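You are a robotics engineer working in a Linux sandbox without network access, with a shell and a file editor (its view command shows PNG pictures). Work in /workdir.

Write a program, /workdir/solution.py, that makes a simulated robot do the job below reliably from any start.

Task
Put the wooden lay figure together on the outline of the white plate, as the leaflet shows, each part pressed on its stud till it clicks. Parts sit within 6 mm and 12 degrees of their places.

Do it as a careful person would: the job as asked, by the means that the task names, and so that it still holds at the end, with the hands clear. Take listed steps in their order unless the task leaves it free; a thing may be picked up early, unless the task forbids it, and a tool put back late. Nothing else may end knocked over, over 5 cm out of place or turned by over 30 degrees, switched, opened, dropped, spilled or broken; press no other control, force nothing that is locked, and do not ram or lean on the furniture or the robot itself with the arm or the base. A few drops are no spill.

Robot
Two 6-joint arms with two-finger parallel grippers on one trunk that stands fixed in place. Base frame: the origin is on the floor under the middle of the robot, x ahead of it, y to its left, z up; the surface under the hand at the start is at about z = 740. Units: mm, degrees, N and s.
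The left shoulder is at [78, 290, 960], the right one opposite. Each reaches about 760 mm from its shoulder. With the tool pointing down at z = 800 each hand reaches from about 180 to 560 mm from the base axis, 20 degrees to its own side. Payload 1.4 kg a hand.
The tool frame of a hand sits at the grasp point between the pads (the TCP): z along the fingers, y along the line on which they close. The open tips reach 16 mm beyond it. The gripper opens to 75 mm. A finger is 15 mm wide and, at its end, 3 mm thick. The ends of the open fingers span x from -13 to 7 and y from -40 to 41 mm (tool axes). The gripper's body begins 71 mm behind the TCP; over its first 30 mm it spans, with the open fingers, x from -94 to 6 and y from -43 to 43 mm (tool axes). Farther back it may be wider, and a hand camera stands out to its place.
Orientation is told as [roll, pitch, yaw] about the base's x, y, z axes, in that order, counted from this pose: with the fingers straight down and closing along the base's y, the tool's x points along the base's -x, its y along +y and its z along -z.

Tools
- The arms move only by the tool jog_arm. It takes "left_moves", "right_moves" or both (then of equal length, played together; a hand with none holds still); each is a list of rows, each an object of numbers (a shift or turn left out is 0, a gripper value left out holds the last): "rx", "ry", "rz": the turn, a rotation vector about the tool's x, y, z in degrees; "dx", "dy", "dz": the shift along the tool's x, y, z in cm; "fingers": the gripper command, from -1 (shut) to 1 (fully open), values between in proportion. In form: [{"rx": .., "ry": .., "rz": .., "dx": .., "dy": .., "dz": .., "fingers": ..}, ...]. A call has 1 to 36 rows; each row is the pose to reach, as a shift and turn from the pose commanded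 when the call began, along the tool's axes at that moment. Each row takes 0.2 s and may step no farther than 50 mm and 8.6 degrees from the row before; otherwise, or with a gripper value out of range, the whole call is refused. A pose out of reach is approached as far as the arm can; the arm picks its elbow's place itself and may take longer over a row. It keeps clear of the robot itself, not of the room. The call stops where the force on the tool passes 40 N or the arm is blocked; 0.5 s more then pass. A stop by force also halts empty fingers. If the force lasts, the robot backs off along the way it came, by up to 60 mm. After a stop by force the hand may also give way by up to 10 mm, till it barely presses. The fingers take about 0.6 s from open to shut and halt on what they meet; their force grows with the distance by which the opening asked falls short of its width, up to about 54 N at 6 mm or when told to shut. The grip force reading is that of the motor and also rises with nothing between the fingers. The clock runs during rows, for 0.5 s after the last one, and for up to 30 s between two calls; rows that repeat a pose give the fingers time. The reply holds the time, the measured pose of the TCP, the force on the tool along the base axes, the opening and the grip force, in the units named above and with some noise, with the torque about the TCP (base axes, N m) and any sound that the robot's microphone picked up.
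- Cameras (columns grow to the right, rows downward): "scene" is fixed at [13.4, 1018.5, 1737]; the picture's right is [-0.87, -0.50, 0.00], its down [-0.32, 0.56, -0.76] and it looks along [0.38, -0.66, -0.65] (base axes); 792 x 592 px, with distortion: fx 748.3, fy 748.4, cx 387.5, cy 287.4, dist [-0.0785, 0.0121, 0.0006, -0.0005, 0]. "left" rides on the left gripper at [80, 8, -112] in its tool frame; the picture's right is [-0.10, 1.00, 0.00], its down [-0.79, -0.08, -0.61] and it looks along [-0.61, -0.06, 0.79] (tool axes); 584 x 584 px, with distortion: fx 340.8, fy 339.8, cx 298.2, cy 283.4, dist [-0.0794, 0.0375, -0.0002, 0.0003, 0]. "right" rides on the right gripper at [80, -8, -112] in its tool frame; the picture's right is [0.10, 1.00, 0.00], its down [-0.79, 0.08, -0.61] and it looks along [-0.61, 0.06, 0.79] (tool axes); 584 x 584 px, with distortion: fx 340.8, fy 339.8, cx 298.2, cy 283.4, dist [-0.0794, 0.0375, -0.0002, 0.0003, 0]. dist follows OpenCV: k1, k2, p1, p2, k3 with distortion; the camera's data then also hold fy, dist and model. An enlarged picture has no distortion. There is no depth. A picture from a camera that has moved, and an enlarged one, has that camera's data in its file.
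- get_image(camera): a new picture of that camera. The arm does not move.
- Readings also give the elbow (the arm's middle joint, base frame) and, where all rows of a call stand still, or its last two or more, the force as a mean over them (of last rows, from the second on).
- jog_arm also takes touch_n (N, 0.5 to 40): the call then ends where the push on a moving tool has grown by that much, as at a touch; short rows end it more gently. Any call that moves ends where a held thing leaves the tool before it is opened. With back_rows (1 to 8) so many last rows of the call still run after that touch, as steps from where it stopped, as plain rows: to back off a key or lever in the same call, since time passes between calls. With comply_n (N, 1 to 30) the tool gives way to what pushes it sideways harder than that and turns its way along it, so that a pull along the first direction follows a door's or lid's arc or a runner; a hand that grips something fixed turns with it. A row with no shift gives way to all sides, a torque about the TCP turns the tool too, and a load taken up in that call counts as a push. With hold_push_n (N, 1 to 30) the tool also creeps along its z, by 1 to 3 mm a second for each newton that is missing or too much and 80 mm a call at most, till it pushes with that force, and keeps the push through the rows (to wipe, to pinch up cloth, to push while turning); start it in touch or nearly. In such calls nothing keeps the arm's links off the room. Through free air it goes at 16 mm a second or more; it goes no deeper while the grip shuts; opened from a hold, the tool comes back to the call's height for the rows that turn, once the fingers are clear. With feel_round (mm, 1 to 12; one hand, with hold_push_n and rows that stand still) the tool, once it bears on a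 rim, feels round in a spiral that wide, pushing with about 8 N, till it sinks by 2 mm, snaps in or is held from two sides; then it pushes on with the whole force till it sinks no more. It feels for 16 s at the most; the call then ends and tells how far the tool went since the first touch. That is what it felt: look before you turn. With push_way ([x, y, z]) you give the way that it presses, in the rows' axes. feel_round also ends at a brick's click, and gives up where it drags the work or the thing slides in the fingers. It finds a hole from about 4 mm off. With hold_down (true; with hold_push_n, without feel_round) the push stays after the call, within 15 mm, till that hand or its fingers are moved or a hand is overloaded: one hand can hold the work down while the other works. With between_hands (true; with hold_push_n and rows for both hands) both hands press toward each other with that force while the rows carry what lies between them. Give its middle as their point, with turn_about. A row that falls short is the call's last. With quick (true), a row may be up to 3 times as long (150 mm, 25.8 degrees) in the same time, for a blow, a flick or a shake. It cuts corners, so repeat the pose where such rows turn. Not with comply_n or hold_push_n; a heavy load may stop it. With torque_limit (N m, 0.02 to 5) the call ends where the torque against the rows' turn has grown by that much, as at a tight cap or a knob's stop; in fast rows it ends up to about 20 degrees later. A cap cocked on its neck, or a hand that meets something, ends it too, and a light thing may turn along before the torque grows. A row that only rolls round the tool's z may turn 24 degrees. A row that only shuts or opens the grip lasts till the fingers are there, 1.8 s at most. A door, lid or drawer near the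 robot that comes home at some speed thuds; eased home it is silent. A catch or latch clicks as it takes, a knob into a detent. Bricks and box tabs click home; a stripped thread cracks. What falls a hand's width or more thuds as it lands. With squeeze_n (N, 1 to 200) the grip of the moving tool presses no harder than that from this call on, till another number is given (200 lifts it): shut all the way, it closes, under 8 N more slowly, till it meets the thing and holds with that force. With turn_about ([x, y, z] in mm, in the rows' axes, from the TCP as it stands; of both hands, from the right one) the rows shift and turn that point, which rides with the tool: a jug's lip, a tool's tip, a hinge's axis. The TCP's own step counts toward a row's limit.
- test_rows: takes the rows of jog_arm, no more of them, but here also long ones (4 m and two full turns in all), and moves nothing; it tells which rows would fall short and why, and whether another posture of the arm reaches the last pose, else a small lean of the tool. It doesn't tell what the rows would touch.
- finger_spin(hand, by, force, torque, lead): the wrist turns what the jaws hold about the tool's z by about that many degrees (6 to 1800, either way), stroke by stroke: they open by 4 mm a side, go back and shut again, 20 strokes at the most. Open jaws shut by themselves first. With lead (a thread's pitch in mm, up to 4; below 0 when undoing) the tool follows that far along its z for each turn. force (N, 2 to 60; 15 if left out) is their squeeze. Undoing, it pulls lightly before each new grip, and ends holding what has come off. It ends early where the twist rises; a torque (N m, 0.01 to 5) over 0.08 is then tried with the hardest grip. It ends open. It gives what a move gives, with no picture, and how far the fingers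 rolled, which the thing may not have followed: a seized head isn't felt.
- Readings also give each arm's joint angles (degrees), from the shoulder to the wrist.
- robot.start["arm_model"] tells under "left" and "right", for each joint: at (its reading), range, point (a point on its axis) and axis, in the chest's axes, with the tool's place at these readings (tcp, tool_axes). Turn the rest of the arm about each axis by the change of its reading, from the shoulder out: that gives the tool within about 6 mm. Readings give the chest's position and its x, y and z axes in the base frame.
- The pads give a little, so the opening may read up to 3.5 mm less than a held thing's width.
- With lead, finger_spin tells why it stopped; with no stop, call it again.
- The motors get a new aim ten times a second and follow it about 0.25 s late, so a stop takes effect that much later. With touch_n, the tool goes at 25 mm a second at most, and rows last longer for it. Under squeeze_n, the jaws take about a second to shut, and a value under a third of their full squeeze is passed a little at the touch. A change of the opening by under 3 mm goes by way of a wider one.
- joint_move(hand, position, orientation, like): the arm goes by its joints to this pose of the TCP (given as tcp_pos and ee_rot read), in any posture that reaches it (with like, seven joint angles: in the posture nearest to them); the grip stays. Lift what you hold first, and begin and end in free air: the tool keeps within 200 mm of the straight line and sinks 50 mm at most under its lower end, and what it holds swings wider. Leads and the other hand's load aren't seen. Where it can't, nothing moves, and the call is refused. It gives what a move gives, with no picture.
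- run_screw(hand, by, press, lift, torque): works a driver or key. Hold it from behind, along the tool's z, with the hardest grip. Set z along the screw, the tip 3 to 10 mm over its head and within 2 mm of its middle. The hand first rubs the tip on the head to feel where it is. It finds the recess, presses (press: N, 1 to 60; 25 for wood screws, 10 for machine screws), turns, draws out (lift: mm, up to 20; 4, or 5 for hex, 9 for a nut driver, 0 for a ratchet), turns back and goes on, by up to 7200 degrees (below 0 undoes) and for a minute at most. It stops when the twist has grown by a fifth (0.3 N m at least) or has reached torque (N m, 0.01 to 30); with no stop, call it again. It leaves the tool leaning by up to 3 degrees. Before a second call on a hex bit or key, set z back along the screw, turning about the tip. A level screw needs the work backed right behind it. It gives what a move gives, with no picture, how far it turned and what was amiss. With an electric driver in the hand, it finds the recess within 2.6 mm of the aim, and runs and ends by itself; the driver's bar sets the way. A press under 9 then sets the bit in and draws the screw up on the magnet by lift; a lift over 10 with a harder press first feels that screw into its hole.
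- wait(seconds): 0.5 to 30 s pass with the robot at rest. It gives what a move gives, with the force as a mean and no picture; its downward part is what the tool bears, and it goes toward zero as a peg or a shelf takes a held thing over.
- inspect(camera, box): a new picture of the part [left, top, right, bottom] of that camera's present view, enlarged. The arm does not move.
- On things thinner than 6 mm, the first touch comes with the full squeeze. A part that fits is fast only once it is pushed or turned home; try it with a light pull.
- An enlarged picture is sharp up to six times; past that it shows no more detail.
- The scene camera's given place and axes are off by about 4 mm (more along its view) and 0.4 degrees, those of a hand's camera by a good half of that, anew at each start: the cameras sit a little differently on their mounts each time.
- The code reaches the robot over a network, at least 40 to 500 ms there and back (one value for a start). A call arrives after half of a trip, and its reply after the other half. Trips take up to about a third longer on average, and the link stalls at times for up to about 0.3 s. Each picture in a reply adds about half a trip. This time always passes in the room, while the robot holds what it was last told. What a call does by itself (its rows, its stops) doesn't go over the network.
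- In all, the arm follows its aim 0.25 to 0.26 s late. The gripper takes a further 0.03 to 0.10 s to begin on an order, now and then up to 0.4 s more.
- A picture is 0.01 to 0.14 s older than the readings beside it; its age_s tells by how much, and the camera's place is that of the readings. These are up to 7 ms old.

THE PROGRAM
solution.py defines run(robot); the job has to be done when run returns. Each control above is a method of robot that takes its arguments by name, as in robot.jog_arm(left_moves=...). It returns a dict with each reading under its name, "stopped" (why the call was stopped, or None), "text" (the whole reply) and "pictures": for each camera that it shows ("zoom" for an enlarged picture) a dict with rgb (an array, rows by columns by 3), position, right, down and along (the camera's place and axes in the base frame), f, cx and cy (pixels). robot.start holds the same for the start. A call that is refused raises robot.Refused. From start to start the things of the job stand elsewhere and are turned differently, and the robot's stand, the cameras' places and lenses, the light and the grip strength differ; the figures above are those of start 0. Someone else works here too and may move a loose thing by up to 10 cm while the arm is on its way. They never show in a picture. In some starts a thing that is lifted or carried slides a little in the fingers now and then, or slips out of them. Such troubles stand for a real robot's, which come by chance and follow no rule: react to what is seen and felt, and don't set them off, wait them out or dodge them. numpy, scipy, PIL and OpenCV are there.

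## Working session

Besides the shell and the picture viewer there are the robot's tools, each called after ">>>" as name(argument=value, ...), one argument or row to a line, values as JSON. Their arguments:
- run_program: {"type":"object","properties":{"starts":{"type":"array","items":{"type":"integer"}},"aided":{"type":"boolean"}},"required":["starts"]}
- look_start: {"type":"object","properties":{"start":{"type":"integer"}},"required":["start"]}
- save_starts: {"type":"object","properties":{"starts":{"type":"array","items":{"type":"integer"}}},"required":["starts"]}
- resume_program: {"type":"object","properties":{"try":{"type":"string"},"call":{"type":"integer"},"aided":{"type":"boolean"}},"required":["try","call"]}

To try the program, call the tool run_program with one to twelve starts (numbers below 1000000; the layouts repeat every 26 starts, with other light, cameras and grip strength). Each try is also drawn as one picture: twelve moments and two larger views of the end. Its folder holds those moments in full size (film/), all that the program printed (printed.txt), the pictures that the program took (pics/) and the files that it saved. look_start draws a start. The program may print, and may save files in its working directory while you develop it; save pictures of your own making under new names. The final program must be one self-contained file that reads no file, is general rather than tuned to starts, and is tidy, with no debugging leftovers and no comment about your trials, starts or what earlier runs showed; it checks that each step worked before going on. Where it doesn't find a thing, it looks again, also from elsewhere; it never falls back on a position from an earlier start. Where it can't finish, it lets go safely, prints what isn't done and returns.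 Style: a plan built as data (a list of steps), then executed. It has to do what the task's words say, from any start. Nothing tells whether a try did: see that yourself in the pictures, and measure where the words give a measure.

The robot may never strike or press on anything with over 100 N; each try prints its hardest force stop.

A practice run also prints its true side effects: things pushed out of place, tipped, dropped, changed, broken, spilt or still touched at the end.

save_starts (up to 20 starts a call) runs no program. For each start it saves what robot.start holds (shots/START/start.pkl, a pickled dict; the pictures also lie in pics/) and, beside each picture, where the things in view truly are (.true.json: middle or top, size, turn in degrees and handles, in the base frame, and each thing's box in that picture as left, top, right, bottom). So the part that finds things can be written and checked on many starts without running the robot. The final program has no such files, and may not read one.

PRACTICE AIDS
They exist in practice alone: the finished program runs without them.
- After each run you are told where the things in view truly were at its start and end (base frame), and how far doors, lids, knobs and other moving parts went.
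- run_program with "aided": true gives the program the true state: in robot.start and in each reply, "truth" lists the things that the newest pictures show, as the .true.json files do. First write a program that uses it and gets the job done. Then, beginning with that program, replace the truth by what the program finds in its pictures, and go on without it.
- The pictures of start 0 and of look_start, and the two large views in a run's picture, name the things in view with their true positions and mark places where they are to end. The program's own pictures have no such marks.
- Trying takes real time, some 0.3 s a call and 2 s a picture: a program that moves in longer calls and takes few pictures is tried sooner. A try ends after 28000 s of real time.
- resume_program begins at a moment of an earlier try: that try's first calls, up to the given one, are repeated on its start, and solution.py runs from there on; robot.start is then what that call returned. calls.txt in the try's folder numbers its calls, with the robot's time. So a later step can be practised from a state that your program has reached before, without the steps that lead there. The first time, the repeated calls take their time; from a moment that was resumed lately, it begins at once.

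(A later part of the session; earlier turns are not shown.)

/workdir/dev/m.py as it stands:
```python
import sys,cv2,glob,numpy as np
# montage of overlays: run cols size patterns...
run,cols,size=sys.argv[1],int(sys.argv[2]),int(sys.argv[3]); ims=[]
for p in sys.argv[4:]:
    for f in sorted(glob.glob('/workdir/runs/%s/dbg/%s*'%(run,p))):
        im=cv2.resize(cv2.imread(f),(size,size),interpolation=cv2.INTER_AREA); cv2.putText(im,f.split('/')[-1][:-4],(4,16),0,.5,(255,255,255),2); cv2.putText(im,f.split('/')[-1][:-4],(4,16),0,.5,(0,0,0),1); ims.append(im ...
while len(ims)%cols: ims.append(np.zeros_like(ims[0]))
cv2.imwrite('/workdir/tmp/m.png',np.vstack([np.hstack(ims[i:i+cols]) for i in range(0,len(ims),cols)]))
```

View /workdir/tmp/m.png

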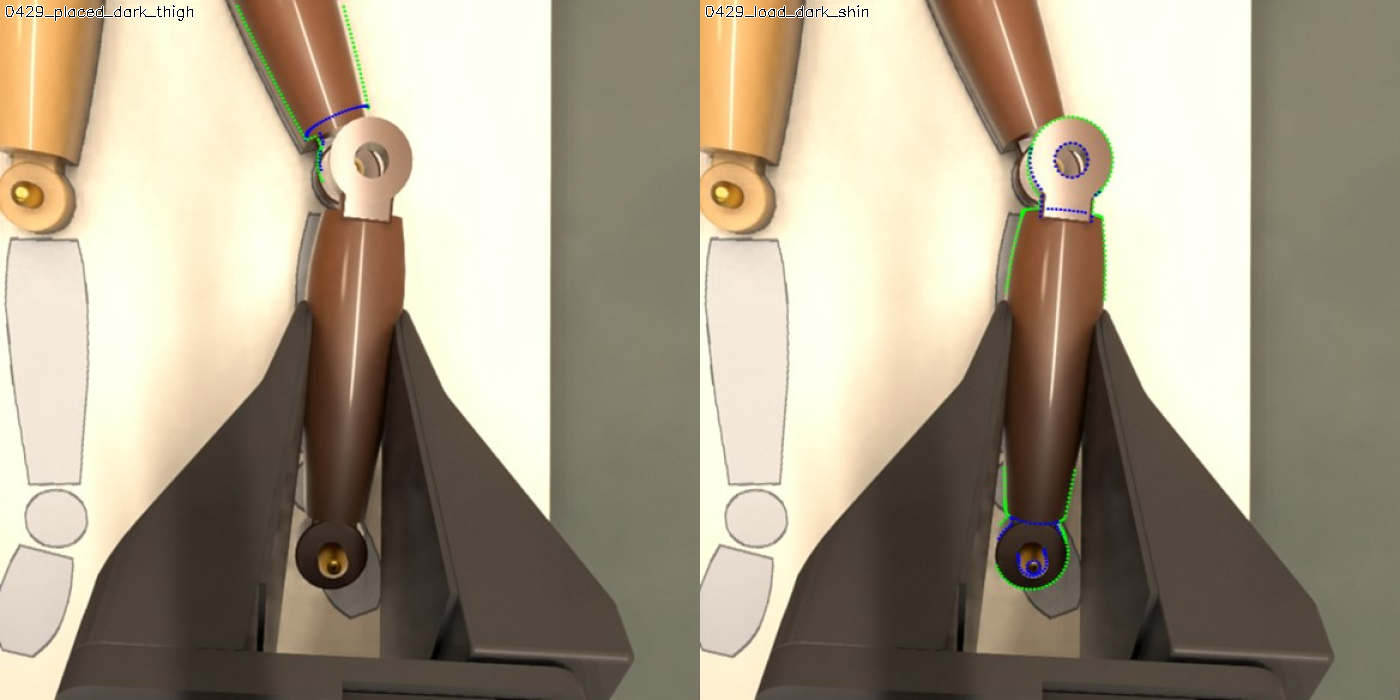

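```bash
cd /workdir; awk '/STEP 18 /{p=1} p{print} /^\[133[0-9] /{if(p)exit}' runs/027_start2/log.txt | cut -c1-200 | head -40; cat src/h_grasp.py
```

```text
[1297 2408] STEP 18 assemble ['dark hand']
[1300 2414]    refit dark hand 0.64/240 [-1.4  2.4 -1.4  0.2 -1.4 -3.3]
[1306 2418]  SEARCH dark hand [ 650. -328.  749.]
[1308 2420]    sight r False 1.00/72 [0. 0. 0. 0. 0. 0.]
[1310 2421]    study [ 629. -328.  755.] [('dark hand', 0.6, 0.7, 91)]
[1310 2421]  SLID dark hand [ 650. -293.  749.] to [ 632. -328.  749.] tilt 92
[1312 2426]    refit dark hand 0.77/232 [-1.5  2.7 -0.2  1.5  0.8  0. ]
[1318 2432]  SEARCH dark hand [ 562. -328.  749.]
[1320 2435]    sight r True 0.83/705 [-0.1  0.   0.1 -1.6  1.  -0.5]
[1322 2437]    study [ 631. -327.  755.] [('dark hand', 0.62, 0.75, 91)]
[1322 2437]  SLID dark hand [ 632. -328.  749.] to [ 636. -328.  748.] tilt 91
[1324 2442]    refit dark hand 0.73/245 [-1.7  2.9 -0.1  1.2  0.1  0.6]
[1330 2447]  SEARCH dark hand [ 566. -328.  748.]


# ------------------------------------------------------------------------------------------- choosing grasps

ROOM_CORNERS = (130, -800), (980, 800)  # of the part of the table that matters
ROOMS = np.array([0, 1, 2, 3.5, 5, 8])  # free room round the fingers
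ROOM_COST = np.array([np.inf, 6, 2.5, 1, .3, 0])
GAPS = np.array([2.5, 4.5, 8])  # between each finger and the part when the gripper is opened for it
LEANS = np.array([-38, -30, -20, -10, 0, 10, 20, 30, 38, 45, 50])  # about the closing line; above 0 the camera goes down
SEAT_ROLLS = np.array([0, -4, 4, -7, 7])  # an eye still slips over its stud when rolled this much, which adds reach
REGRASP_COST = 7.
AWKWARD = 16.  # a part whose best grasp costs more is first slid to a better place
OVERTURNED = 42.  # a part that is tilted by more is turned upright by passing it from hand to hand
MEETING_ROOM = (330, -70, 860), (450, 70, 990)  # corners of the space in which the hands meet


class Relief:
    """The heights of things, mm by mm, and how much room points have above them."""

    def __init__(self, low, high, floor):
        self.low = np.array(low)
        self.heights = np.full((np.array(high) - self.low)[::-1], floor, np.float32)

    def cells(self, points):
        columns, rows = np.moveaxis((points[..., :2] - self.low + .5).astype(int), -1, 0)
        return rows.clip(0, self.heights.shape[0] - 1), columns.clip(0, self.heights.shape[1] - 1)

    def add_slab(self, corners):
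        mask = cv2.fillConvexPoly(np.zeros(self.heights.shape, np.uint8), np.c_[self.cells(corners)[::-1]].astype(np.int32), 1)
        np.maximum(self.heights, corners[0, 2], out=self.heights, where=mask > 0)

    def add(self, shape, T):
        points = apply(T, shape.skin)
        np.maximum.at(self.heights, self.cells(points), points[:, 2].astype(np.float32))

    @cached_property
    def widened(self):
        return [cv2.dilate(self.heights, disc(room)) for room in ROOMS[1:]]

    def sunk(self, points):
        """For each set of points, how far it would have to rise to be clear."""
        return (self.heights[self.cells(points)] - points[..., 2]).max(-1)

    def room(self, points, above=1.2):
        """For each set of points, which of ROOMS is free round all of them."""
        cells = self.cells(points)
        return sum((points[..., 2] - above > heights[cells]).all(-1) for heights in self.widened)


def relief_of(bench, plate, things):
    relief = Relief(*ROOM_CORNERS, TABLE_TOP)

    def slab(T, low, high, z):
        relief.add_slab(apply(T, np.array([[*low, z], [high[0], low[1], z], [*high, z], [low[0], high[1], z]])))

    slab(bench.frame, bench.low, bench.high, BOARD_TOP - PLATE_TOP)
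    slab(plate, PLATE_CORNERS[0], PLATE_CORNERS[2], 0)
    for back in range(0, 100, 20):  # the leaflet stands behind the plate and leans back
        slab(bench.frame, (PLATE_CORNERS[0, 0], bench.high[1] + 18 + back), (PLATE_CORNERS[2, 0], 400), 30 + 2.6 * back)
    for shape, T in things:
        relief.add(shape, T)
    return relief


def pinch(at, yaw, lean, depth=4.5):
    """The tool with its lowest tip at the height of a point, and so many mm of the end of its pads centred on it."""
    R = turn(yaw * Z) @ turn(-lean * Y) @ DOWN
    edges = np.array([[FINGER[0, 1], 0, FINGER[0, 0]], [FINGER[1, 1], 0, FINGER[1, 0]], [FINGER[1, 2], 0, FINGER[1, 0]],
                      [FINGER[0, 2], 0, FINGER[0, 0]]], float)
    rim = along(edges, .5)[0] @ R.T
    end = rim[rim[:, 2] < rim[:, 2].min() + depth]
    return pose(R, np.array(at) - [*(end[:, :2].min(0) + end[:, :2].max(0)) / 2, end[:, 2].min()])


@dataclass
class Grasps:
    T: np.ndarray  # the tool in the part's frame
    width: np.ndarray
    cost: np.ndarray
    seat_cost: np.ndarray  # on top of that, for pressing the part on with this grasp
    room: np.ndarray  # that the part itself leaves, for each of GAPS

    def __getitem__(self, k):
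        return Grasps(*(field[k] for field in vars(self).values()))

    def points(self, T, gaps=GAPS):
        """Points of the gripper for each grasp and each of the gaps, with the part at the pose T."""
        shares = np.minimum((self.width[:, None] + 2 * gaps) / FULL_OPENING, 1)[..., None, None]
        return apply((T @ self.T)[:, None], gripper_points(0) + shares * (gripper_points(FULL_OPENING) - gripper_points(0)))

    @staticmethod
    def of(shape, rows, T=HERE, floor=0.):
        """Grasps from rows of pose, width and costs, on a shape that lies at the pose T."""
        own = Relief(T[:2, 3].astype(int) - 160, T[:2, 3].astype(int) + 160, floor)
        own.add(shape, T)
        grasps = Grasps(*map(np.array, zip(*rows)), None)
        return replace(grasps, room=own.room(grasps.points(T)))

    @staticmethod
    def held(load, shorts):
        """A grasp as it has turned out, with the part let go so much short of its place."""
        grasps = Grasps.of(load.part, [(shifted(load.tool, short * Z), load.width + 1.5, short, load.seat_cost) for short in shorts])
        grasps.room[:] = [2, 3, 3]
        return grasps

    @staticmethod
    def at(shape, sites, T=HERE, floor=0.):
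        """The grasps that the shape leaves room for.  A site: point, yaw, width, cost and cost for seating."""
        rows = [(inv(T) @ pinch(at, yaw + flip, lean), width, cost + (lean / 30) ** 2, seat + (max(lean - 15, 0) / 9) ** 2)
                for at, yaw, width, cost, seat in sites for flip in (0, 180) for lean in LEANS]
        grasps = Grasps.of(shape, rows, T, floor)
        return grasps[grasps.room.max(1) > 0]

    def rate(self, arm, T, relief):
        """The cost of each grasp on the part at the pose T, and the opening to come with."""
        cost, opening = reach_cost(arm.slack(T @ self.T)), np.zeros(len(self.T))
        k = np.flatnonzero(np.isfinite(cost))
        rooms = np.minimum(relief.room(self[k].points(T)), self.room[k])
        cost[k] += ROOM_COST[rooms.max(1)]
        opening[k] = np.minimum(self.width[k] + 2 * GAPS[rooms.argmax(1)], FULL_OPENING)
        return cost, opening

    def rate_seat(self, arm, T, relief):
        """The cost of pressing the part on at the pose T with each grasp, the roll to do it at, and the opening to let go with."""
        seats = np.array([T @ seat_roll(roll) for roll in SEAT_ROLLS])
        tools = seats[:, None] @ self.T
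        costs = 2 * reach_cost(np.minimum(arm.slack(tools), arm.slack(shifted(tools, 20 * Z))) - 1) + (SEAT_ROLLS[:, None] / 2.5) ** 2
        best, cost, rooms = costs.argmin(0), costs.min(0) + self.seat_cost, np.zeros((len(self.T), 2), int)
        k = np.flatnonzero(np.isfinite(cost))
        rooms[k] = relief.room(self[k].points(seats[best[k]], GAPS[:2]))
        return cost + .7 * ROOM_COST[rooms[:, 0]], SEAT_ROLLS[best], self.width + 2 * np.where(rooms[:, 1] > 1, GAPS[1], GAPS[0])

    def rate_beside(self, held, width):
        """The cost of each grasp while the other gripper, that wide, holds the part at the pose held."""
        opening = round(width + 2 * GAPS[1])
        points = self.points(HERE)[:, 1]
        coming = np.concatenate([points, points - 15 * self.T[:, None, :3, 2]], 1)
        room = outside_gripper(apply(inv(held), coming), opening)
        for own in np.unique(self.width[room > 2].round()):
            k = np.flatnonzero((self.width.round() == own) & (room > 2))
            room[k] = np.minimum(room[k], outside_gripper(apply(inv(self.T[k]) @ held, gripper_points(opening)), own + 2 * GAPS[1]))
        return np.where(room > 2, self.cost + ROOM_COST[self.room[:, 1]] + (8 - room).clip(0), np.inf)


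def seat_roll(roll):
    return turned_about(EYE_BOTTOM * Z, turn(roll * X))


def reach_cost(slack):
    return np.where(slack > 2.5, (17 - slack).clip(0) ** 2 / 25, np.inf)


@lru_cache(maxsize=None)
def grasps_of(part):
    """Where an upright part can be held: across its body, by its eye, a lug or a stud, or lengthwise."""
    never, sites = np.inf, []
    if part.kind == "pelvis":
        sites += [((6, 0, z), 0, 54, extra, 0) for z, extra in ((3.5, 0), (7, 1))]
        sites += [((6, 0, 4), yaw, 56, 6, never) for yaw in (-18, 18)]
        sites += [((-2.5, y, 9.3), 90, 35, 5, never) for y in (-10, 0, 10)]
    else:
        xs, widths = part.plan[:8:-1].T
        slopes = np.abs(np.gradient(widths, xs))
        for k in {widths[:7].argmax(), *(i for i in (2, 4, 6) if slopes[i] < .22)}:
            width = 2 * np.interp(xs[k] + np.array([-4, 0, 4]), xs, widths).max()
            sites += [((xs[k], 0, z), 0, width, 8 * slopes[k] + extra, xs[k] / 25) for z, extra in ((3, 0), (6, 1.2), (9, 4))]
        k = widths[:7].argmax()
        sites += [((xs[k], 0, 3.5), yaw, 2 * widths[k] + 1, 6, never) for yaw in (-20, 20)]
        sites += [((0, 0, 9.4), yaw, 2 * LUG_RADIUS, 2 + abs(yaw) / 20, .5) for yaw in (-30, -15, 0, 15, 30)]
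        far = part.length + LUG_RADIUS * bool(part.studs)
        if far + LUG_RADIUS < 62 and len(part.studs) < 2:
            sites += [(((far - LUG_RADIUS) / 2, 0, 3), 90 + yaw, far + LUG_RADIUS, 3 + abs(yaw) / 4, never) for yaw in (-12, 0, 12)]
    for x, y, _ in part.studs:
        towards = np.degrees(np.arctan2(y, x - part.middle[0]))
        sites += [((x, y, 2.6), towards + yaw, 2 * LUG_RADIUS, 3 + abs(yaw) / 20, never) for yaw in (-30, 0, 30)]
        sites += [((x, y, 9.2), towards + yaw, 2 * STUD_RADIUS, 6, never) for yaw in range(-90, 90, 30)]
    return Grasps.at(part, sites)


def grasps_overturned(part, T):
    """Grasps from above on a part that lies on its side or its back, across its body, its eye or a lug."""
    points, sites = apply(T, part.skin), []
    floor, first, last = points[:, 2].min(), part.plan[:, 0].min(), part.plan[:, 0].max()
    places = [([x, 0, 8.5], 0) for x in np.linspace(first, last, 7)[2:6]] + [([x, y, 4], 2) for x, y, _ in part.studs]
    places += [([0, 0, 11.5], 2)] * (part.kind != "pelvis")
    ways = [way for way in T[:3, 1:3].T if abs(way[2]) < .8]
    for way in ways[:1] if abs(T[2, 0]) < .3 else ways:
        yaw = np.degrees(np.arctan2(way[1], way[0])) - 90
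        for place, cost in places:
            x, y, z = apply(T, place)
            top = points[norm(points[:, :2] - [x, y], axis=1) < 6, 2].max()
            frame = level_pose(x, y, max(floor + 3.5, z - 6, top - 18), yaw)
            local = apply(inv(frame), points)
            across = local[(np.abs(local[:, 0]) < 7) & (local[:, 2] > 0), 1]
            if np.ptp(across) < 64:
                sites.append((apply(frame, Y * (across.min() + across.max()) / 2), yaw, np.ptp(across), cost, np.inf))
    return Grasps.at(part, sites, T, floor)


def grasps_for(part, T):
    return grasps_of(part) if tilt(T) < OVERTURNED else grasps_overturned(part, T)


def slides_for(part, T, arms, bench, plate, around):
    """Shifts that would make a part easier to grasp, with a cost for each; around is the relief without the part."""
    grasps, corners, found = grasps_for(part, T), apply(T, part.corners[::2]), []
    for way in np.multiply.outer([35, 70], turn(np.outer(np.arange(0, 360, 30), Z)) @ X).reshape(-1, 3):
        if apply(inv(bench.frame), corners + way)[:, 1].min() > bench.edge + 50:
            end = bench.rested(part, shifted(T, way), plate)
            middle = apply(end, part.middle)
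            poses = [turned_about(middle, turn(angle * Z)) @ end for angle in (-25, 0, 25)]
            cost = np.mean([min(25, *((grasps.cost + grasps.rate(arm, P, around)[0]).min() for arm in arms)) for P in poses])
            cost += max(norm(np.abs(middle[:2]) - [60, 300]) - 580, 0) / 10 + norm(way) / 30
            blocked = around.sunk(corners + np.outer([.2, .4, .6, .8, 1], way)[:, None]).max() > 3
            found.append((cost + 12 * blocked + 6 * ~bench.flat_under(corners + way, plate, 3), way))
    return sorted(found, key=lambda f: f[0])


def pusher(arm, part, T, way, around, relief):
    """The cost and the pose from which the shut fingers best slide a part along the way: from behind it, or else on top."""
    middle, top, points = apply(T, part.middle), apply(T, part.corners)[:, 2].max(), gripper_points(0)
    bearing = np.degrees(np.arctan2(middle[1] - 300 * SIDE[arm.hand], middle[0] - 60))
    lean, spin = (a.reshape(-1, 1) for a in np.meshgrid([0, 20, 35, 45, 52, 58], [-105, -90, -45, 0, 45, 90, 105]))
    R = (turn(bearing * Z) @ turn(-lean * Y) @ turn(spin * Z) @ DOWN)[:, None]
    behind = np.arange(-.6 * part.radius, part.radius + 25, 3)
    tools = pose(R, middle - np.outer(behind, unit(way)) - R @ (FINGER_TIP * Z))
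    others = np.max([around.sunk(apply(shifted(tools, share * way), points)) for share in np.linspace(0, 1, 7)], axis=0) + 4
    own = relief.sunk(apply(tools, points)) - 2
    tools[..., 2, 3] += np.maximum(own, others)
    meets = (own > others + 2) | (behind > 0) & (relief.sunk(apply(shifted(tools, 9 * unit(way)), points)) > 3)
    hold = np.clip(top - apply(tools, FINGER_TIP * Z)[..., 2], 0, 10) * (behind > 0)
    slack = np.min([arm.slack(shifted(tools, by)) for by in (0 * Z, 30 * Z, way)], axis=0)
    cost = np.where(meets, reach_cost(slack) + 10 - hold + lean / 30 + np.abs(spin) / 90 + np.abs(behind) / 40, np.inf)
    best = np.unravel_index(cost.argmin(), cost.shape)
    return cost[best], tools[best]


def apart(arm, tool):
    """Where a hand comes from to meet the other one."""
    return shifted(tool @ pose(p=-70 * Z), 60 * SIDE[arm.hand] * Y)


def meeting(part, giver, held, width, taker):
    """How a part that is held so can best be passed on: the cost, the part's pose and the taker's grasp."""
    def cost_for(arm, tools):
        wrist = SIDE[arm.hand] * apply(tools, [-HAND_OFFSET, 0, -HAND_LENGTH])[:, 1]
        costs, k = np.full(len(tools), np.inf), np.flatnonzero(wrist > 70)
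        low = apply(tools[k], gripper_points(FULL_OPENING)[::3])[..., 2].min(1)
        slack = np.minimum(arm.slack(tools[k]), arm.slack(apart(arm, tools[k])))
        costs[k] = np.where(low > PLATE_TOP + 45, reach_cost(.7 * slack) + (170 - wrist[k]).clip(0) / 40, np.inf)
        return costs

    turns = Rotation.random(6000, random_state=0).as_matrix()
    poses = pose(turns, np.random.default_rng(0).uniform(*MEETING_ROOM, (len(turns), 3)) - turns @ part.middle)
    giving = cost_for(giver, poses @ held)
    poses, giving = poses[np.isfinite(giving)], giving[np.isfinite(giving)]
    grasps = grasps_of(part)
    beside = grasps.rate_beside(held, width)
    best = np.argsort(beside)[:80]
    costs = giving + np.array([cost_for(taker, poses @ grasps.T[k]) + beside[k] for k in best])
    k, i = np.unravel_index(costs.argmin(), costs.shape)
    return costs[k, i], poses[i], grasps[best[k]]


def free_spots(part, bench, plate, things, keep_free=None):
    """Poses in which the part could lie flat and clear of the rest, and a cost for each.

    With keep_free, a later pose of the plate, they are off the plate and off its way there.
    """
    taken = Relief(*ROOM_CORNERS, 0)
    for shape, T in [(PLATE, plate)] + things:
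        taken.add(shape, T)
    for share in np.linspace(0, 1, 4) if keep_free is not None else ():
        taken.add_slab(apply(blend(plate, keep_free, share), np.c_[PLATE_CORNERS, np.zeros(4)]))
    distance = cv2.distanceTransform((taken.heights == 0).astype(np.uint8), cv2.DIST_L2, 3)
    middles = bench.grid(np.arange(bench.low[0] - 110, bench.high[0] + 110, 21.), np.arange(bench.low[1] + 15, bench.high[1] - 10, 17.),
                         PLATE_TOP).reshape(-1, 3)
    middles = middles[distance[taken.cells(middles)] > 20]
    turns = turn(np.outer(np.arange(0, 360, 22.5), Z))
    poses = pose(turns, middles[:, None] - turns @ (part.middle * [1, 1, 0])).reshape(-1, 4, 4)
    flat = part.corners[:, :2]
    rim = apply(poses, along(np.c_[flat[ConvexHull(flat).vertices[::4]]] @ np.eye(2, 3), 12)[0])
    room = distance[taken.cells(rim)].min(1)
    good = (room > 13) & bench.flat_under(rim, plate, 7) & (apply(inv(bench.frame), rim)[..., 1].min(1) > bench.edge + 45)
    poses[:, 2, 3] = bench.level(rim[:, 0], plate)
    return poses[good], (32 - room[good]).clip(0) / 8


def best_spot(spots, relief, first, second):
    """The cheapest spot to put a part on with one of the first grasps, for taking it up with one of the second.

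    Each of the two is a list of arm, grasps and their costs.  Gives the total cost, the spot, and the first
    grasp as its arm, index and opening.
    """
    poses, bound = spots[0], spots[1].copy()
    for choices in (first, second) if second else (first,):
        bound += np.min([(costs + reach_cost(arm.slack(poses[:, None] @ grasps.T))).min(1) for arm, grasps, costs in choices], axis=0)
    best = np.inf, None, None
    for k in np.argsort(bound)[:120]:
        if bound[k] >= best[0] - .3:
            break
        total, chosen = spots[1][k], []
        for choices in (first, second) if second else (first,):
            rated = [(arm, costs, *grasps.rate(arm, poses[k], relief)) for arm, grasps, costs in choices]
            arm, costs, extra, opening = min(rated, key=lambda r: (r[1] + r[2]).min())
            i = (costs + extra).argmin()
            total += costs[i] + extra[i]
            chosen.append((arm, i, opening[i]))
        if total < best[0]:
            best = total, poses[k], chosen[0]
    return best


def shortlist(arms, grasps, costs, most=36):
    """For each arm that has any, its cheapest grasps with their costs."""
    picks = [np.argsort(c)[:min(most, np.isfinite(c).sum())] for c in costs]
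    return [(arm, grasps[k], c[k]) for arm, c, k in zip(arms, costs, picks) if len(k)]
```

```bash
cd /workdir; sed -n '1296,1325p' runs/027_start2/calls.txt | cut -c1-260; ls runs/027_start2/dbg | sed -n '/^129\|^13[0-4]/p'; python dev/m.py 027_start2 3 520 1300_ 1312_ 1324_ 1336_ 1348_ 1360_
```

```text
1296 1864.1 s jog_arm
1297 1864.2 s inspect
1298 1869.5 s jog_arm
1299 1872.9 s jog_arm
1300 1873.0 s inspect
1301 1874.3 s jog_arm
1302 1875.1 s jog_arm
1303 1876.1 s jog_arm
1304 1877.7 s jog_arm
1305 1879.5 s jog_arm
1306 1881.1 s jog_arm
1307 1883.6 s jog_arm
1308 1883.7 s inspect
1309 1883.9 s inspect
1310 1884.1 s inspect
1311 1889.9 s jog_arm
1312 1890.0 s inspect
1313 1891.3 s jog_arm
1314 1892.1 s jog_arm
1315 1893.1 s jog_arm
1316 1895.5 s jog_arm
1317 1898.1 s jog_arm
1318 1899.7 s jog_arm
1319 1903.6 s jog_arm
1320 1903.7 s inspect
1321 1903.8 s inspect
1322 1904.0 s inspect
1323 1909.5 s jog_arm
1324 1909.6 s inspect
1325 1911.1 s jog_arm
1290_load_pale_forearm.jpg
1292_load_pale_forearm.jpg
1294_load_pale_forearm.jpg
1300_refit_dark_hand.jpg
1308_sight.jpg
1312_refit_dark_hand.jpg
1324_refit_dark_hand.jpg
1336_refit_dark_hand.jpg
1348_refit_dark_hand.jpg
```

View /workdir/tmp/m.png

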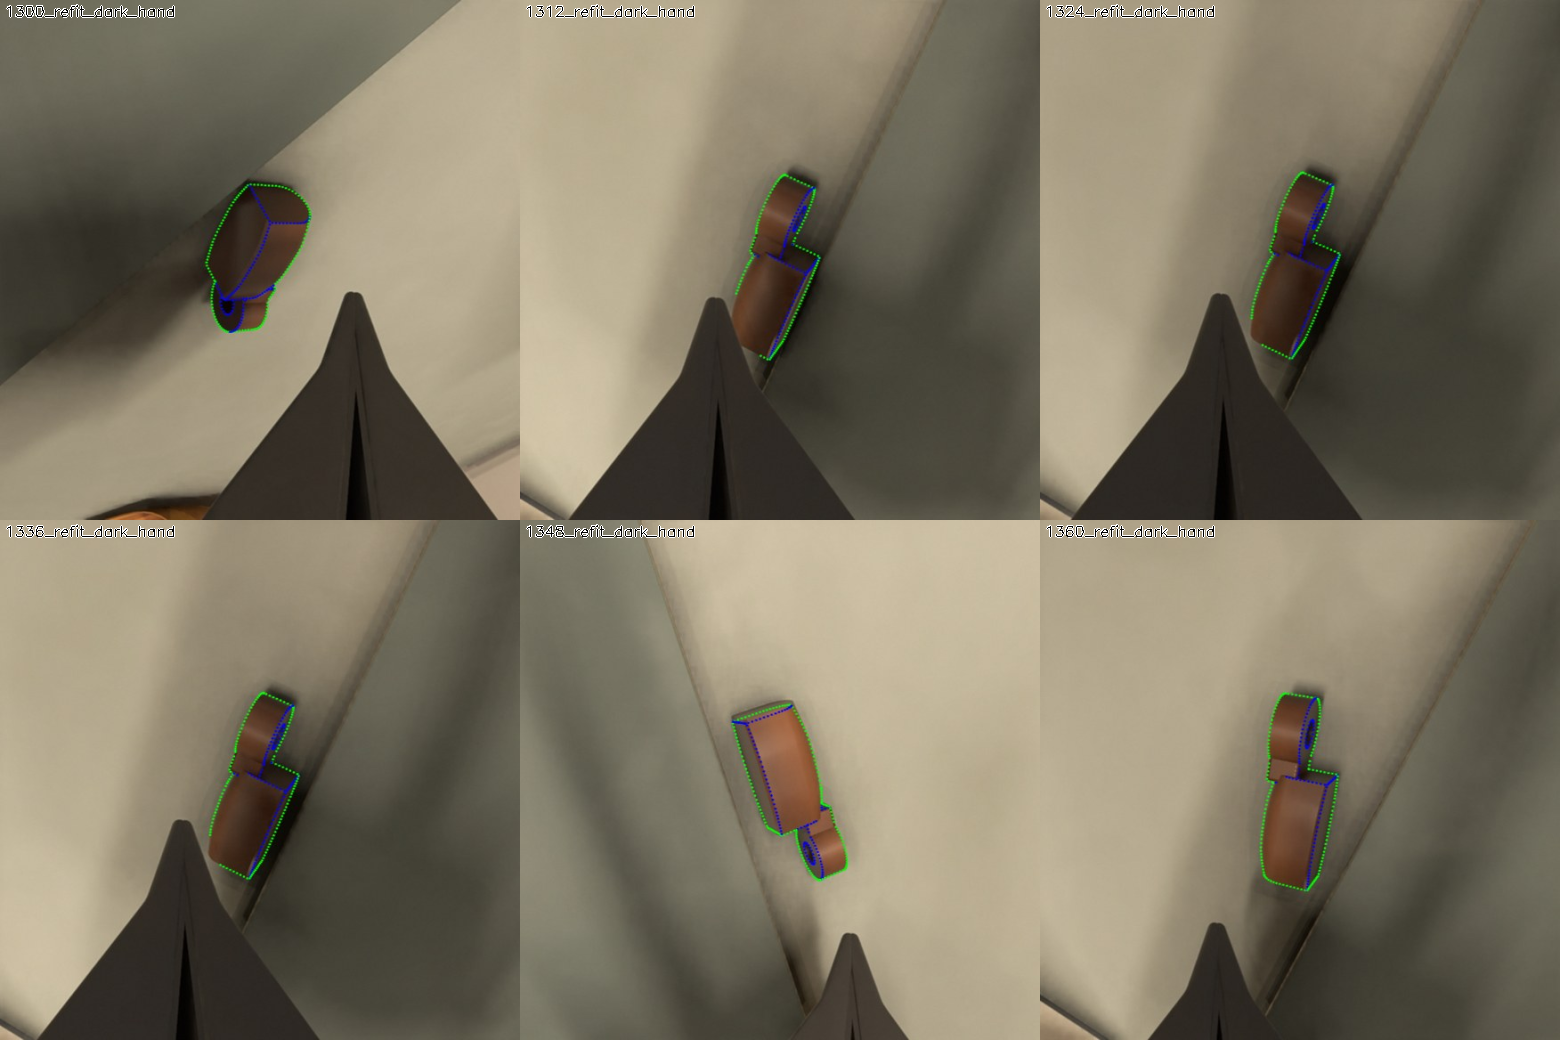

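```bash
cd /workdir; cat src/g_sight.py src/i_world.py
```

```text
# ------------------------------------------------------------------------------------------ finding the parts

WARM = .13  # wood and the bag are warmer in colour than table, board and plate by more than this
UPRIGHT = [(0, 0)]
ASKEW = [(28, 0), (-28, 0), (0, 20), (0, -20), (90, 0), (-90, 0), (140, 0), (-140, 0), (180, 0)]  # roll and pitch


def unexplained(view, bench, plate, known, split=False):
    """The middles of warm patches of a part's size that none of the known things accounts for."""
    xs, ys = np.arange(bench.low[0] - 260, bench.high[0] + 260, 1.5), np.arange(bench.edge - 15, bench.high[1] + 130, 1.5)
    grid = bench.grid(xs, ys, BOARD_TOP + 6)
    taken = bench.clutter(view, plate) | view.painted([p for shape, T in known for p in shape.pieces(T, 3)])
    warmth = from_above(view, np.where(taken, np.nan, view.warmth()), grid)
    if np.isnan(warmth).all():
        return []
    warm = (warmth - np.nanpercentile(warmth, 40) > WARM).astype(np.uint8)
    warm = cv2.morphologyEx(cv2.morphologyEx(warm, cv2.MORPH_CLOSE, disc(2)), cv2.MORPH_OPEN, disc(1))
    warm = cv2.morphologyEx(warm | cv2.morphologyEx(warm, cv2.MORPH_CLOSE, disc(7)) & np.isnan(warmth), cv2.MORPH_OPEN, disc(2))
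    if split:
        bulk = cv2.dilate(cv2.morphologyEx(warm, cv2.MORPH_OPEN, disc(12)), disc(2))
        warm = cv2.morphologyEx(warm & ~bulk, cv2.MORPH_OPEN, disc(3))
    count, labels, stats, middles = cv2.connectedComponentsWithStats(warm)
    return [grid[int(middles[i, 1]), int(middles[i, 0])] for i in range(1, count)
            if 110 < stats[i, 4] * 1.5 ** 2 < 7500 and stats[i, 2:4].max() * 1.5 < 190]


class Patch:
    """A warm patch in an enlarged picture, at about a pixel to the mm, and the parts that it could be."""

    def __init__(self, view, spot, bench, plate, known, least=WARM):
        self.view, self.bench, self.plate, self.known = view, bench, plate, known
        self.scale = apply(inv(view.T), spot)[2] / view.f
        vague = bench.clutter(view, plate) | view.blocked() | view.painted([p for s, T in known for p in s.pieces(T, 1)])
        chroma = self.shrunk(-np.diff(view.tone, axis=2))
        self.vague = self.shrunk(vague.astype(np.float32)) > .3
        if not self.vague.all():
            chroma -= np.percentile(chroma[~self.vague], 35, axis=0)
        warm = (chroma @ WARMTH > least) & ~self.vague
        warm = cv2.morphologyEx(warm.astype(np.uint8), cv2.MORPH_CLOSE, disc(2))
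        warm = cv2.morphologyEx(warm, cv2.MORPH_OPEN, disc(2))
        bridged = warm | (cv2.morphologyEx(warm, cv2.MORPH_CLOSE, disc(8)) & self.vague)
        count, labels = cv2.connectedComponents(bridged)
        rows, columns = np.nonzero(warm)
        away = norm(np.c_[columns, rows] - view.project(spot) * self.scale, axis=1)
        self.area = 0
        if (away < 30).any():
            votes = np.bincount(labels[rows, columns], np.exp(-away / 8), count)
            self.own = (labels == votes.argmax()) & (away.min() < 30) & (bridged > 0)
            self.own &= norm(np.stack(np.indices(warm.shape)[::-1], -1) - view.project(spot) * self.scale, axis=-1) < 75
            self.area = self.own.sum()
            self.image = np.where(self.own, 1, np.where(self.vague, .35, 0)).astype(np.float32)
            self.points = view.on_level(np.argwhere(self.own)[:, ::-1] / self.scale, spot[2])
            red, yellow = np.median(chroma[self.own & (warm > 0)], axis=0)
            hue = np.degrees(np.arctan2(yellow, red))
            self.colours = [c for c, fits in (("red", red > .55), ("dark", hue < 46 and red < .7), ("pale", hue > 38)) if fits]
            self.spot = spot if self.area > 3500 else self.points.mean(0)

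    def shrunk(self, picture):
        return cv2.resize(picture, None, fx=self.scale, fy=self.scale, interpolation=cv2.INTER_AREA)

    def match(self, part, T, slide=14):
        """How well the part's silhouette fits the patch, and its pose where it fits best."""
        pixels = [self.view.project(p) * self.scale for p in part.pieces(T)]
        low, high = np.vstack(pixels).min(0).astype(int) - 6, np.vstack(pixels).max(0).astype(int) + 7
        inside = np.zeros((high - low)[::-1], np.uint8)
        for piece in pixels:
            cv2.fillConvexPoly(inside, cv2.convexHull(((piece - low - .5) * 8).astype(np.int32)), 1, shift=3)
        around = cv2.dilate(inside, disc(4)) - inside
        stencil = inside * (1 / inside.sum() + .5 / max(self.area, inside.sum())) - around / around.sum()
        window = cv2.warpAffine(self.image, np.c_[np.eye(2), slide - low], tuple(high - low + 2 * slide), borderValue=.35)
        _, score, _, at = cv2.minMaxLoc(cv2.matchTemplate(window, stencil.astype(np.float32), cv2.TM_CCORR))
        middle = apply(T, part.middle)
        aim = self.view.on_level(self.view.project(middle) + (np.array(at) - slide) / self.scale, middle[2])
        return score / 1.5, shifted(T, aim - middle)

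    def placed(self, part, R, middle):
        """The part at rest in this attitude, where the line of sight to that middle puts it."""
        T = pose(R, middle - R @ part.middle)
        for _ in range(2):
            height = apply(self.bench.rested(part, T, self.plate), part.middle)[2]
            T = pose(R, self.view.on_level(self.view.project(middle), height) - R @ part.middle)
        return T

    def guesses(self, parts, attitudes):
        spreads, axes = np.linalg.eigh(np.cov(self.points[:, :2].T))
        axis, length = np.degrees(np.arctan2(axes[1, 1], axes[0, 1])), np.ptp(self.points[:, :2] @ axes[:, 1])
        slim = spreads[1] > 2.6 * spreads[0] and self.area < 3500
        angles = axis + (np.add.outer([0, 180], [-12, 0, 12]).ravel() if slim else np.arange(0, 360, 20))
        found = []
        for part in parts:
            if length < 1.5 * part.radius - 22:
                continue
            for roll, pitch in attitudes:
                R = turn(pitch * Y) @ turn(roll * X)
                middle = apply(self.placed(part, R, self.spot), part.middle)
                poses = pose(turn(np.outer(angles, Z)) @ R)
                tries = [self.match(part, shifted(T, middle - apply(T, part.middle))) for T in poses]
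                for k in np.argsort([-score for score, _ in tries])[:2]:
                    found.append((tries[k][0], part, tries[k][1], (roll, pitch) == (0, 0)))
        return sorted(found, key=lambda f: -f[0])

    def refined(self, part, T, upright):
        middle = apply(T, part.middle)
        _, T = max((self.match(part, turned_about(middle, turn(a * Z)) @ T, 4) for a in (-8, -4, 0, 4, 8)), key=lambda m: m[0])
        T = self.placed(part, T[:3, :3], apply(T, part.middle))
        flat = upright and self.bench.flat_under(apply(T, part.corners), self.plate, 2)
        fit = self.view.fit([(part, HERE)], T, (1, 1, 10, 6, 6, 2) if flat else (14, 14, 14, 6, 6, 3),
                            (16, 12, 8, 6, 4, 4, 3, 2, 2), others=self.known)
        fit.score = (fit.share + self.match(part, fit.T, 0)[0]) / 2
        return fit

    def recognise(self, names):
        """The best fit of each likely part."""
        parts = [PARTS[name] for name in names if self.area > 150 and PARTS[name].colour in self.colours]
        fits = {}
        for attitudes, most in ((UPRIGHT, 5), (ASKEW, 9)) if parts else ():
            guesses = self.guesses(parts, attitudes)
            for score, part, T, upright in guesses[:most]:
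                if score > max(guesses[0][0] - .15, .4):
                    fit = self.refined(part, T, upright)
                    if part.name not in fits or fit.score > fits[part.name].score:
                        fits[part.name] = fit
            if any(fit.share > .72 and fit.score > .78 for fit in fits.values()):
                break
        return fits


# ------------------------------------------------------------------------------- keeping track of the things

CARRY_HEIGHT = PLATE_TOP + 40  # of the lowest point of the gripper and its load
FLAT, ASLANT, IN_HAND = (1, 1, 8, 5, 5, 2), (10, 10, 10, 5, 5, 3), (5, 5, 5, 3, 3, 3)  # how freely a fit may move a part


class Setback(Exception):
    """A move didn't come off; a fresh look may mend it."""


@dataclass
class Load:
    part: Part
    tool: np.ndarray  # in the part's frame
    width: float  # between the fingers
    seat_cost: float

    def at(self, arm):
        return arm.tool @ inv(self.tool)


class World:
    """The arms, and what is known of the plate and the parts."""

    def __init__(self, robot):
        self.robot, self.belief, self.sounds = robot, Belief(), []
        self.arms = [Arm(robot, hand, self.belief, self.sounds) for hand in SIDE]
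        self.bench = self.busy = None
        self.loose = {}  # poses of the loose parts
        self.placed = {}  # poses of the parts of the figure, in the plate's frame
        self.load = None  # in the busy hand

    @property
    def plate(self):
        return self.belief.plate

    def things(self, but=None):
        poses = {name: self.plate @ T for name, T in self.placed.items()} | self.loose
        return [(PARTS[name], T) for name, T in poses.items() if name != but]

    def relief(self, but=None):
        return relief_of(self.bench, self.plate, [(PLATE, self.plate)] + self.things(but))

    def arm_near(self, point):
        return self.arms[int(point[1] < 0)]

    def travel(self, arm, goal, opening=None):
        """Goes up, across and down to the goal, with the other arm out of the way."""
        if self.busy not in (None, arm):
            self.park(self.busy)
        self.busy = arm
        if arm.slack(goal) < -1:
            raise Setback(f"a place is out of the {arm.hand} arm's reach")
        points = gripper_points(FULL_OPENING)
        if self.load:
            points = np.vstack([points, apply(inv(self.load.tool), self.load.part.corners[::10])])
        clear = max([CARRY_HEIGHT] + [apply(T, part.corners)[:, 2].max() + 15 for part, T in self.things()])

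        def lowest(T):
            return apply(T, points)[:, 2].min()

        def at_height(T, height):
            moved = shifted(T, Z * (max(height, clear) - lowest(T)))
            return moved if lowest(T) < clear or arm.slack(moved) > 3 else T

        start, end = (at_height(T, lowest(T)) for T in (arm.tool, goal))
        across = arm.swing(start, end)
        shares = np.linspace(0, 1, len(across) + 1)[1:]
        heights = lowest(start) + shares * (lowest(end) - lowest(start))
        relief = relief_of(self.bench, self.plate, []) if self.bench else None
        for back in range(0, 200, 30):
            path = [at_height(shifted(T, -back * np.sin(np.pi * s) * X), h) for T, s, h in zip(across, shares, heights)]
            if relief is None or len(path) < 2 or relief.room(apply(np.array(path[:-1]), points)).min() == len(ROOMS) - 1:
                break
        rise = [start, start] if gap(start, arm.tool)[0] > 3 else []
        fall = [end, goal] if gap(end, goal)[0] > 3 else []
        if arm.line(*rise, *path, *fall, pace=46, opening=opening, after=len(rise)):
            return
        if self.load or "left the tool" not in arm.reply["text"]:
            raise Setback(f"the {arm.hand} arm was stopped on its way")
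        self.travel(arm, goal, opening)

    def park(self, arm):
        self.busy = arm
        self.travel(arm, pose(DOWN, [250, 450 * SIDE[arm.hand], 960]))
        self.busy = None

    def sight_plate(self, arm, view, reach, doubt=0., bare_first=False):
        """Learns from where plate and figure, or else the bare plate, show in the view, up to reach mm from where they should."""
        plate, bare = self.plate, [(PLATE, HERE)]
        ways = [(bare + [(PARTS[name], T) for name, T in self.placed.items()], [(PARTS[name], T) for name, T in self.loose.items()])]
        if self.placed:
            ways.insert(0 if bare_first else 1, (bare, self.things()))
        sigma, pixels = (4, 4, 4, 12, 12, 12), reach * view.f / max(view.T[2, 3] - PLATE_TOP, 80)
        for group, others in ways:
            options = dict(pivot=apply(inv(plate), arm.tool[:3, 3]), others=others)
            fits = [view.fit(group, plate, sigma, (12, 8, 6, 4, 3, 2), **options)] if reach <= 8 else []
            if not fits or fits[0].share < .68:
                fits.append(view.search(group, plate, sigma, np.clip(pixels, 24, 130), **options))
            fit = max(fits, key=lambda f: f.share)
            if fit.share > .55 and fit.seen > 120:
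                self.belief.place_plate(plate, doubt)
                arm.sight_plate(fit)
                view.T = arm.tool @ arm.camera
                return True
        return False

    def facing(self):
        """The yaw at which a hand's picture shows the plate's long side level."""
        return (heading(self.plate) + 180) % 180 - 90

    def view_from_above(self, point, distance, arm=None, row=125):
        arm = arm or self.arm_near(point)
        self.travel(arm, arm.viewpoint(point, distance, self.facing(), row), None if self.load else FULL_OPENING)
        return arm

    def find_plate(self):
        def scene():
            height, width = self.robot.start["pictures"]["scene"]["rgb"].shape[:2]
            return View(self.robot.inspect(camera="scene", box=[0, 0, width, height])["pictures"]["zoom"])

        views = [scene()]
        for arm in self.arms:
            self.park(arm)
        fit = fit_plate(views + [scene()], (.01, .01, 3, 8, 8, .01))
        self.belief.place_plate(fit.T)
        for arm in self.arms:
            if fit.share < .4:
                self.travel(arm, arm.viewpoint(np.array([560, 60 * SIDE[arm.hand], PLATE_TOP]), 430, 0, 170))
                fit = fit_plate([arm.look()], (5, 5, 5, 20, 20, 20))
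                self.belief.place_plate(fit.T, 25)
        if fit.share < .4:
            raise Setback("the plate is not to be seen")

    def calibrate(self, arm):
        """Looks at the plate from a few places to learn how the arm's readings are off."""
        side, found, sightings = SIDE[arm.hand] * Y, False, 0
        for offset, distance, yaw in ((60, 300, 0), (130, 220, -30), (0, 230, -10), (90, 380, 10)):
            target = self.plate[:3, 3] + offset * side - 30 * X
            self.travel(arm, arm.viewpoint(target, distance, self.facing() + yaw * SIDE[arm.hand], 190), FULL_OPENING)
            found = found or arm.find_fingers()
            sightings += self.sight_plate(arm, arm.look(np.array([.1, 0, .9, .8]) * arm.lens[2]), 10 if sightings else 55)
            if found and sightings >= 2:
                return
        if sightings < 2:
            raise Setback(f"the {arm.hand} hand doesn't see the plate")

    def lookouts(self):
        """Arms and points to look at that cover the table round the plate."""
        middle = self.bench.frame[:3, 3] if self.bench else self.plate[:3, 3]
        return [(arm, middle + [ahead, aside * SIDE[arm.hand], -9]) for arm in self.arms
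                for ahead, aside in ((-190, 60), (-190, 340), (30, 340))]

    def overview(self, arm, point, distance=430):
        self.view_from_above(point, distance, arm)
        self.sight_plate(arm, arm.look_at(apply(self.plate, np.c_[PLATE_CORNERS, np.zeros(4)]), 0), 6)
        return arm.look()

    def survey(self, afar=False):
        """Finds the board and all the loose parts; with afar, also where they aren't likely to lie."""
        views = [self.overview(arm, point) for arm, point in self.lookouts()]
        self.bench = self.bench or Bench(views, self.plate)
        self.loose = {}
        names = [name for name in PARTS if name not in self.placed]
        spots = [spot for view in views for spot in self.spots_in(view) if afar or not self.remote(spot)]
        records, done = [], []
        for spot in sorted(spots, key=lambda s: (self.remote(s), s[1])):
            if len(self.loose) == len(names):
                break
            if any(norm(spot - other) < 14 for other in done) or any(
                    norm(apply(T, part.corners)[:, :2] - spot[:2], axis=1).min() < 13 for part, T in self.things()):
                continue
            done.append(spot)
            records.append(self.study(spot, names))
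            scores = np.array([[record[n].score if n in record else 0 for n in names] for record in records])
            self.loose = {names[j]: records[i][names[j]].T for i, j in zip(*linear_sum_assignment(scores, maximize=True))
                          if scores[i, j] > .6 and records[i][names[j]].share > .45}

    def remote(self, point):
        return self.bench.outside(point, self.plate)[0] > 65 and apply(inv(self.bench.frame), point)[1] > self.bench.high[1] + 65

    def spots_in(self, view, split=False):
        return unexplained(view, self.bench, self.plate, self.things(), split)

    def study(self, spot, names):
        """Looks closely at a spot and tells how well each of the named parts fits what lies there."""
        arm = self.busy
        if arm:
            f, centre, size = arm.lens
            camera = arm.tool @ arm.camera
            local, ray = apply(inv(camera), spot), spot - camera[:3, 3]
            column, row = (local[:2] / local[2] * f + centre) / size
            room = 50 * f / local[2] / size
        if not arm or not (room < column < 1 - room and room < row < .43 - room / 2 and unit(ray)[2] < -.72 and norm(ray) < 500):
            arm = self.view_from_above(spot + [0, 70, 0], 370)
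        view = arm.look_at(spot + ring((0, 0), 62, 0, 8), 0)
        found = []
        for least in (WARM, 2 * WARM):  # the second leaves out the warm glow that wood casts on the plate
            found.append(Patch(view, spot, self.bench, self.plate, self.things(), least).recognise(names))
            if any(fit.share > .6 and fit.score > .7 for fit in found[-1].values()):
                break
        return max(found, key=lambda fits: max((fit.score for fit in fits.values()), default=0))

    def search(self, name, near):
        """Looks for a part that isn't where it was: near a point first, then everywhere."""
        self.loose.pop(name, None)
        lookouts = [(None, near, 330), (None, near - 60 * X, 450)] + [(*lookout, 430) for lookout in self.lookouts()]
        for split in (False, True):
            tried = []
            for arm, point, distance in lookouts:
                view = self.overview(arm or self.arm_near(point), point, distance)
                spots = [s for s in self.spots_in(view, split) if not self.remote(s) or norm(s - near) < 110]
                for spot in sorted(spots, key=lambda s: norm(s - near)):
                    if sum(norm(spot - other) < 18 for other in tried) < 2:
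                        tried.append(spot)
                        self.identify(spot)
                        if name in self.loose:
                            return
            if split:
                self.survey(afar=True)
                if name in self.loose:
                    return
        raise Setback(f"the {name} is not to be found")

    def identify(self, spot):
        """Takes note of the loose part at a spot, be it one that is missing or one that was moved there."""
        fits = self.study(spot, [name for name in PARTS if name not in self.placed])
        name = max(fits, key=lambda n: fits[n].score + .08 * (n not in self.loose), default=None)
        if name and fits[name].score > (.72 if name in self.loose else .6) and fits[name].share > .45:
            self.loose[name] = fits[name].T

    def refit(self, view, name, T, reach):
        """The pose of a part that should lie within reach mm of T, or None."""
        part = PARTS[name]
        flat = tilt(T) < 4 and self.bench.flat_under(apply(T, part.corners), self.plate, 1)
        if flat:
            T = level_pose(*T[:2, 3], self.bench.level(T[:3, 3], self.plate), heading(T))
        pixels = reach * view.f / norm(T[:3, 3] - view.T[:3, 3])
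        fit = view.search([(part, HERE)], T, FLAT if flat else ASLANT, min(pixels, 90), .62, others=self.things(name))
        return fit.T if fit.share > .48 and fit.seen > 40 else None

    def refit_load(self, arm, view):
        """Measures how the part sits in the hand, and keeps it from being taken for something behind it."""
        part, grasp = self.load.part, self.load.tool
        tool, pivot = view.T @ inv(arm.camera), apply(grasp, 10 * Z)
        T, group = tool @ inv(grasp), [(part, HERE)]

        def fitted(start, coarse=()):
            return view.fit(group, start, IN_HAND, (*coarse, 4, 3, 2, 2), pivot=pivot)

        def better(fit, other):
            return other if other.share > fit.share + .04 else fit

        fit = better(fitted(T), fitted(T, (12, 8, 6, 4)))
        turns = [0 * X] + [angle * axis for angle in (12, -12, 25, -25, 42, -42) for axis in (tool[:3, 1], T[:3, 0], T[:3, 2])]
        for k, way in enumerate(turns):
            if fit.share > (.58 if k else .66):
                break
            start = turned_about(apply(T, pivot), turn(way)) @ T
            fit = better(fit, fitted(view.search(group, start, np.multiply(IN_HAND, 2), 40, .66, pivot=pivot).T))
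        if fit.share > .5:
            self.load.tool = inv(fit.T) @ tool
        view.blind.append((part, inv(self.load.tool @ arm.camera)))
        return fit.share > .5
```

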